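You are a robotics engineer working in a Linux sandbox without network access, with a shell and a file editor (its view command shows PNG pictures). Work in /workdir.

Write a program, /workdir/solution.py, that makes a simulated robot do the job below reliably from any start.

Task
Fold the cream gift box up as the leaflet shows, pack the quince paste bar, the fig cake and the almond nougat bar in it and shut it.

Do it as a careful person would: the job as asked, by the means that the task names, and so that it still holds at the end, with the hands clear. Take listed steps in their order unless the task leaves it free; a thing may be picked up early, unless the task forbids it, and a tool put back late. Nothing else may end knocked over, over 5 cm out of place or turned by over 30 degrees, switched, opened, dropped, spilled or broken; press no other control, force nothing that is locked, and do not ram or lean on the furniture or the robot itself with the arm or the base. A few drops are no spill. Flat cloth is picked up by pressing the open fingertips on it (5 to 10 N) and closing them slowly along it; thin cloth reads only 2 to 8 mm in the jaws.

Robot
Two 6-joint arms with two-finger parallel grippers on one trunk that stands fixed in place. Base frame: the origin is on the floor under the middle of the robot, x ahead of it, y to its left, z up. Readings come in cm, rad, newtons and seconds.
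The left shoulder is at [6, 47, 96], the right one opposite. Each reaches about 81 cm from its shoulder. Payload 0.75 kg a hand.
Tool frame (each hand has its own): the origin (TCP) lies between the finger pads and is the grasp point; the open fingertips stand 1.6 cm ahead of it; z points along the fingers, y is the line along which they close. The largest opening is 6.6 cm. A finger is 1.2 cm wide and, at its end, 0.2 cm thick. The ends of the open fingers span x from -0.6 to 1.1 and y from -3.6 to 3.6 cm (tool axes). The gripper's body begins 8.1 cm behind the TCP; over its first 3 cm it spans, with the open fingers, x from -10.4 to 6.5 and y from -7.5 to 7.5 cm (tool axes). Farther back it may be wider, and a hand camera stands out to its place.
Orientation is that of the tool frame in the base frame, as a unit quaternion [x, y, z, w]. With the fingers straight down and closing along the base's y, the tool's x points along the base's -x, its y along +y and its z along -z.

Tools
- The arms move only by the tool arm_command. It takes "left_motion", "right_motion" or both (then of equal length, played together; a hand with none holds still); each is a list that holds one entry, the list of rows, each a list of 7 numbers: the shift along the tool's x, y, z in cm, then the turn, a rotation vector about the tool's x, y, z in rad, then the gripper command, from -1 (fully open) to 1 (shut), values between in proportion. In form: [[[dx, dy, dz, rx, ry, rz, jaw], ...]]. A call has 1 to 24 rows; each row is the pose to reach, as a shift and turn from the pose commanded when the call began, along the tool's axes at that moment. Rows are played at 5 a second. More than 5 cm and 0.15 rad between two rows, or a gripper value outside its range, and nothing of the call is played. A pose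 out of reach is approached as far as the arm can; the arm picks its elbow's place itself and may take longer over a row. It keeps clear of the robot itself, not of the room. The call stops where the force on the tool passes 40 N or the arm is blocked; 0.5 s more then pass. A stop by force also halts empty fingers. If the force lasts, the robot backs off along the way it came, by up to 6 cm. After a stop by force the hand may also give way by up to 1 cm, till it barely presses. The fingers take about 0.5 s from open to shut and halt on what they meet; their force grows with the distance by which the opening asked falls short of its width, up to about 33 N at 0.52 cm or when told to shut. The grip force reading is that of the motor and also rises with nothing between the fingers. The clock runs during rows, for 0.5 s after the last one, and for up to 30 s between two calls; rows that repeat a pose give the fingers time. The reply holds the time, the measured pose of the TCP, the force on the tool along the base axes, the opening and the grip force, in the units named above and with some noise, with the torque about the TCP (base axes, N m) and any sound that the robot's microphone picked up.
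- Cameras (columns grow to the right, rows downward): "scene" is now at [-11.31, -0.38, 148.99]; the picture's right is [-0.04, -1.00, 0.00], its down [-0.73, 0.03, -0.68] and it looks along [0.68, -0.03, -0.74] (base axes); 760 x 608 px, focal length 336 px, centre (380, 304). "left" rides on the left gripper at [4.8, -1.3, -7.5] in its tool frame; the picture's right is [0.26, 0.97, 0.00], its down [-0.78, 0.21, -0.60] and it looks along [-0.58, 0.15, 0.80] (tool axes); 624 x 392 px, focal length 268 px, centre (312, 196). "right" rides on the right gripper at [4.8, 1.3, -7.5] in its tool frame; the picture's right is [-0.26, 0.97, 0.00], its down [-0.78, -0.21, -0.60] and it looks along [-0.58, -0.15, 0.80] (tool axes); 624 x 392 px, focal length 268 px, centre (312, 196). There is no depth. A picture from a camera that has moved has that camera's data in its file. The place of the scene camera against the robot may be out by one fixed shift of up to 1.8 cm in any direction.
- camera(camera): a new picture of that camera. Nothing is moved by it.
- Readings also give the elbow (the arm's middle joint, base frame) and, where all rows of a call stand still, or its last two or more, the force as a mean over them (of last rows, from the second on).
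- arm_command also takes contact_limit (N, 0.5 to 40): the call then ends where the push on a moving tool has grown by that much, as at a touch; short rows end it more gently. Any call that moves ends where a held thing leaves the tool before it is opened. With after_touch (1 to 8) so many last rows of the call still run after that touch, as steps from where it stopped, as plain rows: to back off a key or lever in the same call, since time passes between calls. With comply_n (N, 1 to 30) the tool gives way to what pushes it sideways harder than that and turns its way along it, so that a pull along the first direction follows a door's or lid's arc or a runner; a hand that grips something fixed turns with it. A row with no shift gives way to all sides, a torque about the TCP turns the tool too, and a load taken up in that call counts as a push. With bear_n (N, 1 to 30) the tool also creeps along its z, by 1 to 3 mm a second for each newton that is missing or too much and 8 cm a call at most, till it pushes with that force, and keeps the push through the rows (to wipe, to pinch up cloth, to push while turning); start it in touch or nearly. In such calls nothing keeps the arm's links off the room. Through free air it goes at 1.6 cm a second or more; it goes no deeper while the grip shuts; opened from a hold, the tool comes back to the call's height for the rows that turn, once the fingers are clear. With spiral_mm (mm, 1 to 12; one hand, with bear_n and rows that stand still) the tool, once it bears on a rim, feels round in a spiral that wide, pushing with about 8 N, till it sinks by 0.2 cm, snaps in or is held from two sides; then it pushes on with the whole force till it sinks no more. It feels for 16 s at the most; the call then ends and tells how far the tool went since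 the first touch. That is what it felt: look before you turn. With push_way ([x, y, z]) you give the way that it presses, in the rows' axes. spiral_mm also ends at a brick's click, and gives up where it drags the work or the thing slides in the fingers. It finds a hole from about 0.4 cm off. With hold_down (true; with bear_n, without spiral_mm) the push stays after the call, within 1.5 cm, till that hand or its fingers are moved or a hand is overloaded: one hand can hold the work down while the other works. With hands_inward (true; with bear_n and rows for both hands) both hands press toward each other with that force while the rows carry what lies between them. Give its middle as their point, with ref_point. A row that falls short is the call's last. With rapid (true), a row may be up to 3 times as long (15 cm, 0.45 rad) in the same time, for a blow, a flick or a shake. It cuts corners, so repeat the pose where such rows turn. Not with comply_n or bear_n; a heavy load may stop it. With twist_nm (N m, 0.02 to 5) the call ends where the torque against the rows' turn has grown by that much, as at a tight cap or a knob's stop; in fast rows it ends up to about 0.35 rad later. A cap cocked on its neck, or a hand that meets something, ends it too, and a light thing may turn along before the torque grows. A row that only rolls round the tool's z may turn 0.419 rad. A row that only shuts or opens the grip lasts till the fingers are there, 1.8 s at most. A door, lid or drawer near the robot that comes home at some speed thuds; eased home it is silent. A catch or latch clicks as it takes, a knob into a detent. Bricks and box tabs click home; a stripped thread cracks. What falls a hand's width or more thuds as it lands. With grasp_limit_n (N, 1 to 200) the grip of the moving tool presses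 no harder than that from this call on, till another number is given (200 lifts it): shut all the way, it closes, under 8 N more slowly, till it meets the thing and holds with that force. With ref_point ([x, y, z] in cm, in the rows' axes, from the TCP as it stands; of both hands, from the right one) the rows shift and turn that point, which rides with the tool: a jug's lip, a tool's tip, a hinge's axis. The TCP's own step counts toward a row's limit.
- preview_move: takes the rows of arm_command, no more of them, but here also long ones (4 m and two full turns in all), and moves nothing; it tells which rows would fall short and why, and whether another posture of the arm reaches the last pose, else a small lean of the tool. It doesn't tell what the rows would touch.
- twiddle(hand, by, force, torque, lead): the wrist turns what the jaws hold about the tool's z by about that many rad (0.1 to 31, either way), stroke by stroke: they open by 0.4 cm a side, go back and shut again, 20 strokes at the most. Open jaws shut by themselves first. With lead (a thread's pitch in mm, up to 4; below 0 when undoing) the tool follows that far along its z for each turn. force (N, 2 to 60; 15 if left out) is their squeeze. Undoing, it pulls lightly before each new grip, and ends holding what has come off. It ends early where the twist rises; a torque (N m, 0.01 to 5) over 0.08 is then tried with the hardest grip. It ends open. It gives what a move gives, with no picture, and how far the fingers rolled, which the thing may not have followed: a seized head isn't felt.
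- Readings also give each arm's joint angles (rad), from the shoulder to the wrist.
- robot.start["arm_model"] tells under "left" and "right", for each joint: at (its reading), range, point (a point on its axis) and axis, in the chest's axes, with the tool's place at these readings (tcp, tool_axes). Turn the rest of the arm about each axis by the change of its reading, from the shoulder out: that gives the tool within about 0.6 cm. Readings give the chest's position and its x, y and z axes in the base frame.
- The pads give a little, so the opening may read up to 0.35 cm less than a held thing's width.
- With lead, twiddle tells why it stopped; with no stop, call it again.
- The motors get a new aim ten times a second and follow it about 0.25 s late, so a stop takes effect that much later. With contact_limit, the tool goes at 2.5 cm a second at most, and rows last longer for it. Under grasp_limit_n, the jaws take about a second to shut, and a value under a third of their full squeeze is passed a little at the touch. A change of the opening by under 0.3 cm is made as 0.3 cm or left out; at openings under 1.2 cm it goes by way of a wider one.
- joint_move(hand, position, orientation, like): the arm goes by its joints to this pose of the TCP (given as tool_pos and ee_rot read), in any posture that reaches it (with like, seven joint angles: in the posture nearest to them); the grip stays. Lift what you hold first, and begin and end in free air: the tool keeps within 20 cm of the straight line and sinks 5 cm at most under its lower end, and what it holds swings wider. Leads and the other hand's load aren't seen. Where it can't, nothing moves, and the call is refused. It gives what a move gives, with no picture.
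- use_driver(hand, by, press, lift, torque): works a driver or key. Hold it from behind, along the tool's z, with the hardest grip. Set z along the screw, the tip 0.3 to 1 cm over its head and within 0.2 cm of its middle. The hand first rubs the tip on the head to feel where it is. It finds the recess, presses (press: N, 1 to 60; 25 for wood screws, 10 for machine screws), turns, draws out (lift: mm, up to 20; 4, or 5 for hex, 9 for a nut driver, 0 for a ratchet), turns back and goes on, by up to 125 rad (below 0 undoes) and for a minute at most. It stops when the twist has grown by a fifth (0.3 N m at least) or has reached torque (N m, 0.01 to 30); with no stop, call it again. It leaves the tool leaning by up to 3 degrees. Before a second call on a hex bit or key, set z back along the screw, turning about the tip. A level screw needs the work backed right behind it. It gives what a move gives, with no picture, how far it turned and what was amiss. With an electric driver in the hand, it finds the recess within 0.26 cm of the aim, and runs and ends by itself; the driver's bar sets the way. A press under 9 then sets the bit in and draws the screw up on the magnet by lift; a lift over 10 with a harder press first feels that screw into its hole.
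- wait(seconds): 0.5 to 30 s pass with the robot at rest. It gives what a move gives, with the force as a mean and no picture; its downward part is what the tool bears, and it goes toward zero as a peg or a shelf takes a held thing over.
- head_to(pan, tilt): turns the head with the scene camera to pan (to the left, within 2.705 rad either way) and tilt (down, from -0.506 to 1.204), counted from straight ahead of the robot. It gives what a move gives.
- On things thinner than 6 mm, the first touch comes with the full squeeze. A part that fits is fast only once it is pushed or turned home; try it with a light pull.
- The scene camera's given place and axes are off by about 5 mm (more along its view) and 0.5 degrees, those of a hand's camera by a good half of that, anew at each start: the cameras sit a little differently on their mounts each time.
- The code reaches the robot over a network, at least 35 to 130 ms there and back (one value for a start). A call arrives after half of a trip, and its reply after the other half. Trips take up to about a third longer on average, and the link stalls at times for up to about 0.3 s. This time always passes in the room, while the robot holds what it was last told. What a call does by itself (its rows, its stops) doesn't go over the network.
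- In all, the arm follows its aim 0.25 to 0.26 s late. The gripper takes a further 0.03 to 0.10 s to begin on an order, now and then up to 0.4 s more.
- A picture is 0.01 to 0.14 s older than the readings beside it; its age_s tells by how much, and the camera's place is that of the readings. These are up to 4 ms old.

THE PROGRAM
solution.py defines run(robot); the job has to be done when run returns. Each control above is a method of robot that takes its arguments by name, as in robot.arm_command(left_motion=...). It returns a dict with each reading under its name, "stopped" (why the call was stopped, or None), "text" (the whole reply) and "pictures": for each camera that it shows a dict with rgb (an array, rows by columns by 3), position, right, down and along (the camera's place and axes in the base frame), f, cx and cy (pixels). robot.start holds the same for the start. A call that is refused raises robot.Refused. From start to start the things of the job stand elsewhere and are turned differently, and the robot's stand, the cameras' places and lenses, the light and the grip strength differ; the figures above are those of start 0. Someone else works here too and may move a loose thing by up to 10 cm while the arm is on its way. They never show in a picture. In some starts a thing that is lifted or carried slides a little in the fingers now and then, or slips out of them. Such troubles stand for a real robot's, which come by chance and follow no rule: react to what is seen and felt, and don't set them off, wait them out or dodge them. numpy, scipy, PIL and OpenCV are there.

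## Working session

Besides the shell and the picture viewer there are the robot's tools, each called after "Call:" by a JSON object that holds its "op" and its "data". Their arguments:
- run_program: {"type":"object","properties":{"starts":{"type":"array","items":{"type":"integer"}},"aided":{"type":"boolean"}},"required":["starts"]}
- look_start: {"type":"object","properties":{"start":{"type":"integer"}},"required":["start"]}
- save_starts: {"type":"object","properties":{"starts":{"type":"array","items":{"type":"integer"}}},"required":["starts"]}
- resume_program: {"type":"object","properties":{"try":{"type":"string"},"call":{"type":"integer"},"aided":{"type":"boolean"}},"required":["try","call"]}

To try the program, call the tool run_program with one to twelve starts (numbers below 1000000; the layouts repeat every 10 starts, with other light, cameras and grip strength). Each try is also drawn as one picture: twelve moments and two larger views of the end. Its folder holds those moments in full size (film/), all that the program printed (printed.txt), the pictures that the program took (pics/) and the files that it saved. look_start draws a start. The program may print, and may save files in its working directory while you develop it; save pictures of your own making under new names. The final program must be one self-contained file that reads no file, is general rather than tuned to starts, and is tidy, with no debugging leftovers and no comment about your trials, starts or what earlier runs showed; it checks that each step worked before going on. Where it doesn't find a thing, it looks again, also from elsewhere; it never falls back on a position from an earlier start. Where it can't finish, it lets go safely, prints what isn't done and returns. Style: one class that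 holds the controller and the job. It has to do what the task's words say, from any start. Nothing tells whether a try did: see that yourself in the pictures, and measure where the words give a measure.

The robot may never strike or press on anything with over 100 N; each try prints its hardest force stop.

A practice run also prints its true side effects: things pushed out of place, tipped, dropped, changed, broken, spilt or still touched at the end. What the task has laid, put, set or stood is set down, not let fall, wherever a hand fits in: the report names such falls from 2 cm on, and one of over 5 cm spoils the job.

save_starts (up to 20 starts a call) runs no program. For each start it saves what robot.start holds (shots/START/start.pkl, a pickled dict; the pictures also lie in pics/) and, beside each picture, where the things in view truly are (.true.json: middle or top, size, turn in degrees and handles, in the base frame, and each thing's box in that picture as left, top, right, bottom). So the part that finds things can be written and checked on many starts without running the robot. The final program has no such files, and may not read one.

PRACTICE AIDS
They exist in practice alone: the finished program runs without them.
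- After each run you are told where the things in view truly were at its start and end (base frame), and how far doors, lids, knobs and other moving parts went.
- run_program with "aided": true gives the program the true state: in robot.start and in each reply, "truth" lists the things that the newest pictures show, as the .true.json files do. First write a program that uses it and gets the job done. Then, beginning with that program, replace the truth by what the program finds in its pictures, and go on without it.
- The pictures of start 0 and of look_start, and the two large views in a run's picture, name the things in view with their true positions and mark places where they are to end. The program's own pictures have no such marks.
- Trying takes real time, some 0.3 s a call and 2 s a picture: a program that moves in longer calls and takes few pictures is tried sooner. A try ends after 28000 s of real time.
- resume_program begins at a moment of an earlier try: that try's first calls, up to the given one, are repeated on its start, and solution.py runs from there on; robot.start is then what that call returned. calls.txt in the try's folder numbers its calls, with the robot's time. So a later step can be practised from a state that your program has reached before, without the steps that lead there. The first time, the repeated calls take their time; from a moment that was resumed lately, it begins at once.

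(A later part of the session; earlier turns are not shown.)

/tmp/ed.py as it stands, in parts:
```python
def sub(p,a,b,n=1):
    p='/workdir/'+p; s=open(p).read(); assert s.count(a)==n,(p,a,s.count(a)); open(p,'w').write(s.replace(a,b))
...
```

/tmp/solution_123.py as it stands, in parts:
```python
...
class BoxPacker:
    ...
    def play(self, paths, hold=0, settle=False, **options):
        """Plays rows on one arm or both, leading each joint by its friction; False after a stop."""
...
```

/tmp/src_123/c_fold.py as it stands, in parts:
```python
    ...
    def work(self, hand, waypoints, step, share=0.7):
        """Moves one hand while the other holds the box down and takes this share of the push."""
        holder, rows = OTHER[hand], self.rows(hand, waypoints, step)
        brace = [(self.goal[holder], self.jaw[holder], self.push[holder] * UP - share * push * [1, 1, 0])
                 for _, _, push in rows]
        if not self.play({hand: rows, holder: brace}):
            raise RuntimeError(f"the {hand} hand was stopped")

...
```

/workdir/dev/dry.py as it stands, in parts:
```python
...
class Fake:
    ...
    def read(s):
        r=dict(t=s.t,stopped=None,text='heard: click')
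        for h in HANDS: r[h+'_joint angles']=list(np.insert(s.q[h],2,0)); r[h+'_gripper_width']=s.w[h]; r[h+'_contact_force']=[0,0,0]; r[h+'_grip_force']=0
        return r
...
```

```bash
cd /workdir && for s in 107 108 106; do echo == $s; sed -n '/MARK laying/,$p' runs/124_start$s/log.txt | cut -c1-230; done; grep -n "holder err" src/z_dev.py | head -1 | cut -c1-50
```

```text
== 107
#98 144s MARK laying_out_work
#108 163s       w goal [12.27 -7.9   0.73] err [-0.19 -0.05 -0.15] rot [-0.4 -0.1 -0.7] push [-14.   0.  -4.] F [13. -5.  6.] holder err [0.22 0.16 0.04] [-14.  -1.  22.]
#109 167s       w goal [11.54 -7.9   3.48] err [-0.09 -0.03 -0.23] rot [-0.3  0.4 -1.1] push [-12.  -0.  -7.] F [10.  0. -1.] holder err [ 0.23  0.18 -0.05] [-14.   1.  23.]
#110 169s       w goal [13.77 -7.9   3.48] err [-0.09  0.01  0.01] rot [ 0.2  0.2 -0.3] push [0. 0. 0.] F [-5.  8. -4.] holder err [0.28 0.19 0.08] [-4. -1. 22.]
#111 169s    prised Rfe:10 box [37.5, 1.4, 74.1] -72.0 F [-4  0 22] [-5  8 -4]
#116 179s       w goal [ 8.75 -9.79  3.01] err [ 0.17  0.23 -0.11] rot [-0.2 -0.3 -0.4] push [-4.  0.  0.] F [ 6. -3.  4.] holder err [0.28 0.21 0.  ] [-8. -1. 22.]
#117 182s       w goal [ 6.95 -9.53  4.54] err [ 1.12  0.73 -0.39] rot [-1.1 -0.  -2.4] push [-6.  3.  8.] F [ 14.  -5. -15.] holder err [0.27 0.15 0.06] [-7.  4. 24.]
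#118 182s    under front:24 Rfe:25 box [37.5, 1.4, 74.1] -72.0 F [-7  3 23] [ 13  -4 -15]
#119 184s       w goal [ 6.65 -7.9   6.75] err [ 0.94  1.   -0.21] rot [-0.8  0.3 -3. ] push [-2.  8.  5.] F [  4.  -5. -14.] holder err [0.3  0.23 0.1 ] [-5.  4. 20.]
#120 184s    60 front:72 Rfe:17 box [37.5, 1.4, 74.1] -72.0 F [-4  3 20] [  3  -4 -14]
#121 185s       w goal [ 6.65 -5.74  7.61] err [ 0.6   0.27 -0.46] rot [-1.6 -0.2 -2. ] push [-2.  9.  0.] F [  8. -17.   4.] holder err [ 0.16  0.5  -0.  ] [-8.  4. 23.]
#122 185s    pushed front:83 Rfe:12 box [37.6, 1.8, 74.1] -70.0 F [-7  3 22] [  7 -16   4]
#123 188s       w goal [15.45 -9.57  4.4 ] err [-0.06  0.09 -0.02] rot [ 0.  -0.2 -0.1] push [0. 0. 0.] F [-1.  4. -6.] holder err [0.23 0.49 0.06] [-5.  2. 24.]
#131 200s    INSPECT at [37.2  1.3] err [-0.41 -0.39] -0.3 front:43/41
#131 200s MARK raising_front_wall
== 108
#94 151s MARK laying_out_work
#104 172s       w goal [12.27 -7.9   0.73] err [-0.07 -0.03 -0.14] rot [-0.4 -0.2 -0.6] push [-14.   0.  -4.] F [16. -3.  8.] holder err [0.27 0.04 0.26] [-18.  -5.  23.]
#105 175s       w goal [11.54 -7.9   3.48] err [-0.07  0.01 -0.09] rot [-0.2  0.1 -0.9] push [-12.   0.  -7.] F [10. -1. -2.] holder err [0.31 0.06 0.23] [-14.  -3.  23.]
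#106 177s       w goal [13.77 -7.9   3.48] err [-0.03  0.04  0.03] rot [ 0.  -0.1 -0. ] push [0. 0. 0.] F [-5.  7. -5.] holder err [0.36 0.07 0.22] [-2.  0. 23.]
#107 177s    prised Rfe:10 box [37.2, 2.4, 74.1] -80.0 F [-1  0 23] [-5  7 -4]
#112 188s       w goal [ 8.75 -9.79  3.01] err [ 0.06  0.03 -0.07] rot [ 0.2 -0.4 -0. ] push [-4.  0.  0.] F [ 6. -4.  2.] holder err [0.36 0.05 0.23] [-5. -3. 23.]
#113 190s       w goal [ 6.95 -9.53  4.54] err [0.26 0.35 0.22] rot [-0.2  0.5 -0.8] push [-6.  3.  8.] F [  6.  -4. -15.] holder err [0.36 0.06 0.26] [-4.  2. 21.]
#114 190s    under front:37 Rfe:20 box [37.2, 2.4, 74.1] -80.0 F [-3  2 20] [  6  -3 -14]
#115 192s       w goal [ 6.65 -7.9   6.75] err [0.26 0.78 0.47] rot [-0.4  1.1 -1.6] push [-2.  8.  5.] F [ -0.  -4. -11.] holder err [0.32 0.06 0.21] [-0.  5. 20.]
#116 192s    60 front:75 Rfe:13 box [37.2, 2.4, 74.1] -80.0 F [ 0  4 20] [  0  -4 -11]
#117 194s       w goal [ 6.65 -5.74  7.61] err [ 0.1  -0.2  -0.03] rot [-1.6  0.7 -1.2] push [-2.  9.  0.] F [  7. -17.   3.] holder err [0.31 0.3  0.24] [-2.  6. 20.]
#118 194s    pushed front:81 Rfe:13 box [37.3, 2.7, 74.1] -77.0 F [-2  6 19] [  6 -17   3]
#119 196s       w goal [15.45 -9.57  4.4 ] err [0.12 0.01 0.03] rot [-0.   0.2 -0.2] push [0. 0. 0.] F [-2.  3. -8.] holder err [0.29 0.28 0.24] [-5. -3. 22.]
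#127 208s    INSPECT at [37.8  3.2] err [0.48 0.36] 0.6 front:42/40
#127 208s MARK raising_front_wall
== 106
#84 116s MARK laying_out_work
#94 135s       w goal [12.27 -7.9   0.73] err [-0.06 -0.02 -0.04] rot [-0.6 -0.1 -0.5] push [-14.  -0.  -4.] F [15. -3. 10.] holder err [ 0.16  0.06 -0.02] [-16.  -2.  21.]
#95 138s       w goal [11.54 -7.9   3.48] err [ 0.18 -0.01 -0.27] rot [-0.5  0.1 -0.7] push [-12.   0.  -7.] F [11. -2. -1.] holder err [ 0.19  0.04 -0.08] [-10.   0.  20.]
#96 140s       w goal [13.77 -7.9   3.48] err [0.   0.2  0.06] rot [-0.   0.4  0.2] push [0. 0. 0.] F [-6.  8. -4.] holder err [0.28 0.15 0.04] [ 1.  1. 20.]
#97 140s    prised Rfe:9 box [35.4, 2.6, 74.1] -78.0 F [ 0  0 19] [-5  7 -4]
#102 150s       w goal [ 8.75 -9.79  3.01] err [0.22 0.32 0.03] rot [ 0.2  0.2 -0.5] push [-4. -0.  0.] F [ 8. -4.  4.] holder err [ 0.23  0.07 -0.04] [-6. -0. 20.]
#103 153s       w goal [ 6.95 -9.53  4.54] err [ 0.92  0.72 -0.23] rot [-0.5  0.1 -1.7] push [-6.  3.  8.] F [ 13.  -6. -16.] holder err [ 0.24  0.09 -0.05] [-10.  -0.  21.]
#104 153s    under front:28 Rfe:22 box [35.4, 2.6, 74.1] -78.0 F [-10   0  21] [ 13  -5 -15]
#105 154s       w goal [ 6.65 -7.9   6.75] err [ 0.93  1.1  -0.03] rot [-0.7  0.5 -2.9] push [-2.  8.  5.] F [  3.  -4. -12.] holder err [0.28 0.15 0.04] [-1.  4. 20.]
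#106 154s    60 front:76 Rfe:12 box [35.4, 2.6, 74.1] -78.0 F [ 0  3 19] [  2  -4 -11]
#107 156s       w goal [ 6.65 -5.74  7.61] err [ 0.68  0.27 -0.47] rot [-1.9 -0.1 -2.2] push [-2.  9.  0.] F [ 10. -16.   2.] holder err [0.17 0.54 0.04] [-3.  7. 20.]
#108 156s    pushed front:82 Rfe:12 box [35.6, 3.0, 74.1] -75.0 F [-3  6 19] [  9 -16   1]
#109 158s       w goal [15.45 -9.57  4.4 ] err [0.02 0.31 0.12] rot [ 0.5  0.4 -0.1] push [0. 0. 0.] F [-2.  4. -6.] holder err [ 0.09  0.54 -0.04] [-0.  2. 19.]
#117 170s    INSPECT at [35.8  2.8] err [ 0.17 -0.17] 0.6 front:41/40
#117 170s MARK raising_front_wall
79:            s.log('      w goal',B@(g-s.origin)
```

```bash
cd /workdir && cat > solution.py <<'E'
def run(robot):
    print(robot.start.get("stopped")); print(robot.start["text"])
E
```

```text
(no output)
```

Call:
{"op": "resume_program", "data": {"try": "123_start108", "call": 101}}

```text
start 108: the program ran to its end; ended at 171 s after 0 calls; force stops 1, the hardest at 40 N; side effects: gift is still touched; picture: runs/125_start108/film.png
truly, at the start (base frame, cm): cream gift box middle [35.8, -1.9, 74.1], turned -126.0 degrees; quince paste bar middle [28.2, 29.0, 75.0], turned -36.0 degrees; cream gift box inside top [36.2, -2.1, 74.3], turned -126.0 degrees; fig cake middle [62.7, 31.7, 75.0], turned -33.0 degrees; almond nougat bar middle [37.6, -28.0, 75.0], turned 18.0 degrees; cream gift box left front ear middle [36.5, 13.1, 74.1], turned to -0.0 degrees (shut 90.0, open 0.0); cream gift box left wall top middle [45.2, 11.1, 74.1], turned to 0.0 degrees (shut 90.0, open 0.0); cream gift box left inner wall middle [46.9, 13.4, 74.1], turned to 0.0 degrees (shut 90.0, open 0.0); cream gift box left outer wall middle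 [43.4, 8.6, 74.1], turned to -0.0 degrees (shut 90.0, open 0.0); cream gift box right outer wall middle [28.2, -12.4, 74.1], turned to -0.0 degrees (shut 90.0, open 0.0); cream gift box right back ear middle [35.2, -16.9, 74.1], turned to 0.0 degrees (shut 90.0, open 0.0); cream gift box right wall top middle [26.5, -14.9, 74.1], turned to 0.0 degrees (shut 90.0, open 0.0); cream gift box back wall middle [42.7, -6.8, 74.1], turned to -0.0 degrees (shut 90.0, open 0.0); cream gift box right inner wall middle [24.8, -17.2, 74.1], turned to 0.0 degrees (shut 90.0, open 0.0); cream gift box right front ear middle [21.8, -7.2, 74.1], turned to -0.0 degrees (shut 90.0, open 0.0); cream gift box front wall middle [29.0, 3.0, 74.1], turned to 0.0 degrees (shut 90.0, open 0.0)
truly, at the end (base frame, cm): cream gift box middle [37.3, 2.3, 74.2], turned -79.0 degrees; quince paste bar middle [33.6, 45.9, 75.0], turned 50.0 degrees; cream gift box inside top [37.7, 2.4, 74.3], turned -79.0 degrees; fig cake middle [55.8, 45.8, 75.0], turned -130.0 degrees; almond nougat bar middle [37.6, -46.0, 75.0], turned -50.0 degrees; cream gift box right front ear middle [31.5, -11.5, 74.2], turned to 0.0 degrees (shut 90.0, open 0.0); cream gift box front wall middle [29.1, 0.8, 74.2], turned to 0.0 degrees (shut 90.0, open 0.0); cream gift box right outer wall middle [39.7, -10.4, 74.2], turned to 0.0 degrees (shut 90.0, open 0.0); cream gift box right wall top middle [40.3, -13.4, 74.2], turned to -0.1 degrees (shut 90.0, open 0.0); cream gift box right inner wall middle [40.8, -16.2, 74.2], turned to 0.1 degrees (shut 90.0, open 0.0); cream gift box back wall middle [45.6, 3.9, 74.2], turned to -0.0 degrees (shut 90.0, open 0.0); cream gift box left front ear middle [26.9, 13.1,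 74.2], turned to 0.0 degrees (shut 90.0, open 0.0); cream gift box right back ear middle [47.7, -8.4, 74.2], turned to 0.0 degrees (shut 90.0, open 0.0); cream gift box left outer wall middle [34.9, 15.1, 74.2], turned to 0.0 degrees (shut 90.0, open 0.0); cream gift box left wall top middle [34.4, 18.1, 74.2], turned to -0.0 degrees (shut 90.0, open 0.0); cream gift box left back ear middle [43.1, 16.2, 74.2], turned to 0.0 degrees (shut 90.0, open 0.0)
truly, parts that move: cream gift box left front ear turns from 90 (shut) to 0 (open) degrees: -0 at the start, -0 to -0 on the way, 0 at the end; cream gift box left wall top turns from 90 (shut) to 0 (open) degrees: 0 at the start, 0 to 0 on the way, -0 at the end; cream gift box left inner wall turns from 90 (shut) to 0 (open) degrees: 0 at the start, 0 to 0.1 on the way, 0 at the end; cream gift box left outer wall turns from 90 (shut) to 0 (open) degrees: -0 at the start, -0 to -0 on the way, 0 at the end; cream gift box right outer wall turns from 90 (shut) to 0 (open) degrees: -0 at the start, -0 to -0 on the way, 0 at the end; cream gift box right back ear turns from 90 (shut) to 0 (open) degrees: 0 at the start, 0 to 0 on the way, 0 at the end; cream gift box right wall top turns from 90 (shut) to 0 (open) degrees: 0 at the start, -0.1 to 0 on the way, -0.1 at the end; cream gift box back wall turns from 90 (shut) to 0 (open) degrees: -0 at the start, -0 to -0 on the way, -0 at the end
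stopped in row 13 (left hand): the force on the tool passed its limit at 40 N (the readings are from after the stop); the commanded pose is now the measured one
t: 170.5
left_tool_pos: [32.95, -1.28, 76.63]
left_ee_rot: [0.735, 0.581, -0.276, 0.217]
left_contact_force: [-0.8, 0.4, -0.6]
left_torque: [-0.02, -0.18, 0.19]
left_gripper_width: 0.0
left_grip_force: 0.1
left_joint angles: [0.869, 0.785, 0.0, 1.578, 1.124, 0.627, -1.834]
left_elbow: [22.39, 27.6, 113.0]
right_tool_pos: [32.45, -11.8, 76.46]
right_ee_rot: [-0.032, 0.993, 0.107, -0.034]
right_contact_force: [0.1, 0.0, 1.8]
right_torque: [0.0, -0.23, -0.08]
right_gripper_width: 6.6
right_grip_force: 0.1
right_joint angles: [0.836, 0.576, 0.0, 1.817, 0.325, 0.667, 0.524]
right_elbow: [20.3, -31.1, 117.91]
left joints allow a turn about the tool's z of: [1.222, -4.887]
right joints allow a turn about the tool's z of: [2.443, -3.491]
chest position: [0.0, 0.01, 96.0]
chest axes: [[1.0, 0.0, 0.0], [0.0, 1.0, 0.0], [0.0, 0.0, 1.0]]
head pan, tilt: [0.0, 0.949]
stops so far: 1, the hardest at 40 N
stopped in row 13 (left hand): the force on the tool passed its limit at 40 N (the readings are from after the stop); the commanded pose is now the measured one
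```

Call:
{"op": "resume_program", "data": {"try": "123_start107", "call": 111}}

```text
start 107: the program ran to its end; ended at 175 s after 0 calls; force stops 1, the hardest at 40 N; side effects: gift is still touched; picture: runs/126_start107/film.png
truly, at the start (base frame, cm): cream gift box middle [37.3, -10.1, 74.1], turned -60.0 degrees; quince paste bar middle [36.7, 33.9, 75.0], turned -105.0 degrees; cream gift box inside top [37.6, -9.9, 74.3], turned -60.0 degrees; fig cake middle [46.9, 31.6, 75.0], turned 27.0 degrees; almond nougat bar middle [30.0, -37.5, 75.0], turned -171.0 degrees; cream gift box front wall middle [30.1, -14.3, 74.1], turned to 0.0 degrees (shut 90.0, open 0.0); cream gift box left inner wall middle [27.8, 6.3, 74.1], turned to 0.0 degrees (shut 90.0, open 0.0); cream gift box left wall top middle [29.3, 3.8, 74.1], turned to 0.0 degrees (shut 90.0, open 0.0); cream gift box left back ear middle [38.2, 4.9, 74.1], turned to 0.0 degrees (shut 90.0, open 0.0); cream gift box right front ear middle [36.4, -25.0, 74.1], turned to -0.0 degrees (shut 90.0, open 0.0); cream gift box left outer wall middle [30.8, 1.2, 74.1], turned to -0.0 degrees (shut 90.0, open 0.0); cream gift box right outer wall middle [43.8, -21.3, 74.1], turned to -0.0 degrees (shut 90.0, open 0.0); cream gift box left front ear middle [23.9, -3.4, 74.1], turned to -0.0 degrees (shut 90.0, open 0.0); cream gift box back wall middle [44.6, -5.8, 74.1], turned to -0.0 degrees (shut 90.0, open 0.0); cream gift box left lid wing middle [46.2, 8.0, 74.1], turned to 0.0 degrees (shut 90.0, open 0.0); cream gift box right wall top middle [45.3, -23.9, 74.1], turned to 0.0 degrees (shut 90.0, open 0.0)
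truly, at the end (base frame, cm): cream gift box middle [37.5, 1.3, 74.2], turned -72.0 degrees; quince paste bar middle [35.8, 46.5, 75.0], turned -129.0 degrees; cream gift box inside top [37.9, 1.4, 74.3], turned -72.0 degrees; fig cake middle [46.6, 46.9, 75.0], turned 51.0 degrees; almond nougat bar middle [35.3, -45.7, 75.0], turned 130.0 degrees; cream gift box right front ear middle [33.5, -13.1, 74.6], turned to 9.4 degrees (shut 90.0, open 0.0); cream gift box front wall middle [29.6, -1.2, 74.2], turned to 0.0 degrees (shut 90.0, open 0.0); cream gift box right outer wall middle [41.5, -11.0, 74.2], turned to 0.0 degrees (shut 90.0, open 0.0); cream gift box right wall top middle [42.4, -13.9, 74.2], turned to -0.0 degrees (shut 90.0, open 0.0); cream gift box right inner wall middle [43.3, -16.7, 74.2], turned to 0.0 degrees (shut 90.0, open 0.0); cream gift box back wall middle [45.5, 3.9, 74.1], turned to -0.0 degrees (shut 90.0, open 0.0); cream gift box left front ear middle [25.8, 10.7, 74.2], turned to 0.0 degrees (shut 90.0, open 0.0); cream gift box left outer wall middle [33.5, 13.7, 74.2], turned to 0.0 degrees (shut 90.0, open 0.0); cream gift box right back ear middle [49.2, -8.0, 74.2], turned to 0.0 degrees (shut 90.0, open 0.0); cream gift box left wall top middle [32.6, 16.5, 74.2], turned to 0.0 degrees (shut 90.0, open 0.0); cream gift box left back ear middle [41.6, 15.8, 74.2], turned to 0.0 degrees (shut 90.0, open 0.0)
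truly, parts that move: cream gift box front wall turns from 90 (shut) to 0 (open) degrees: 0 at the start, 0 to 0 on the way, 0 at the end; cream gift box left inner wall turns from 90 (shut) to 0 (open) degrees: 0 at the start, 0 to 0 on the way, 0 at the end; cream gift box left wall top turns from 90 (shut) to 0 (open) degrees: 0 at the start, 0 to 0 on the way, 0 at the end; cream gift box left back ear turns from 90 (shut) to 0 (open) degrees: 0 at the start, 0 to 0 on the way, 0 at the end; cream gift box right front ear turns from 90 (shut) to 0 (open) degrees: -0 at the start, -0 to 29.2 on the way, 9.4 at the end; cream gift box left outer wall turns from 90 (shut) to 0 (open) degrees: -0 at the start, -0 to -0 on the way, 0 at the end; cream gift box right outer wall turns from 90 (shut) to 0 (open) degrees: -0 at the start, -0 to -0 on the way, 0 at the end; cream gift box left front ear turns from 90 (shut) to 0 (open) degrees: -0 at the start, -0 to -0 on the way, 0 at the end
stopped in row 12 (right hand): the force on the tool passed its limit at 40 N (the readings are from after the stop); the commanded pose is now the measured one
t: 174.9
left_tool_pos: [33.71, -2.63, 76.05]
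left_ee_rot: [0.686, 0.641, -0.259, 0.226]
left_contact_force: [-2.6, 2.9, 3.1]
left_torque: [-0.01, -0.13, 0.22]
left_gripper_width: 0.0
left_grip_force: 25.5
left_joint angles: [0.904, 0.803, 0.0, 1.555, 1.131, 0.518, -1.677]
left_elbow: [21.88, 26.82, 112.6]
right_tool_pos: [31.63, -14.76, 76.66]
right_ee_rot: [0.018, 0.879, 0.476, 0.005]
right_contact_force: [1.7, 3.6, -0.6]
right_torque: [0.02, -0.02, -0.05]
right_gripper_width: 6.57
right_grip_force: 0.0
right_joint angles: [0.553, 0.628, 0.0, 2.276, 2.0, 0.874, -1.302]
right_elbow: [25.09, -35.18, 116.8]
left joints allow a turn about the tool's z of: [1.396, -4.712]
right joints allow a turn about the tool's z of: [4.363, -1.745]
chest position: [-0.01, 0.01, 96.01]
chest axes: [[1.0, 0.0, 0.0001], [0.0, 1.0, -0.0001], [-0.0001, 0.0001, 1.0]]
head pan, tilt: [0.0, 0.949]
stops so far: 1, the hardest at 40 N
stopped in row 12 (right hand): the force on the tool passed its limit at 40 N (the readings are from after the stop); the commanded pose is now the measured one
```

```bash
cd /workdir && cp /tmp/solution_123.py solution.py
```

```text
(no output)
```

```bash
cd /workdir && python3 - <<'E'
exec(open('/tmp/ed.py').read())
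sub('src/c_fold.py','''        if not self.play({hand: rows, holder: brace}):
            raise RuntimeError(f"the {hand} hand was stopped")''','''        if not self.play({hand: rows, holder: brace}):
            raise RuntimeError("the hands were stopped")''')
E
python3 dev/final.py && diff solution.py /tmp/solution_123.py
```

```text
961c961
<             raise RuntimeError("the hands were stopped")
---
>             raise RuntimeError(f"the {hand} hand was stopped")
```

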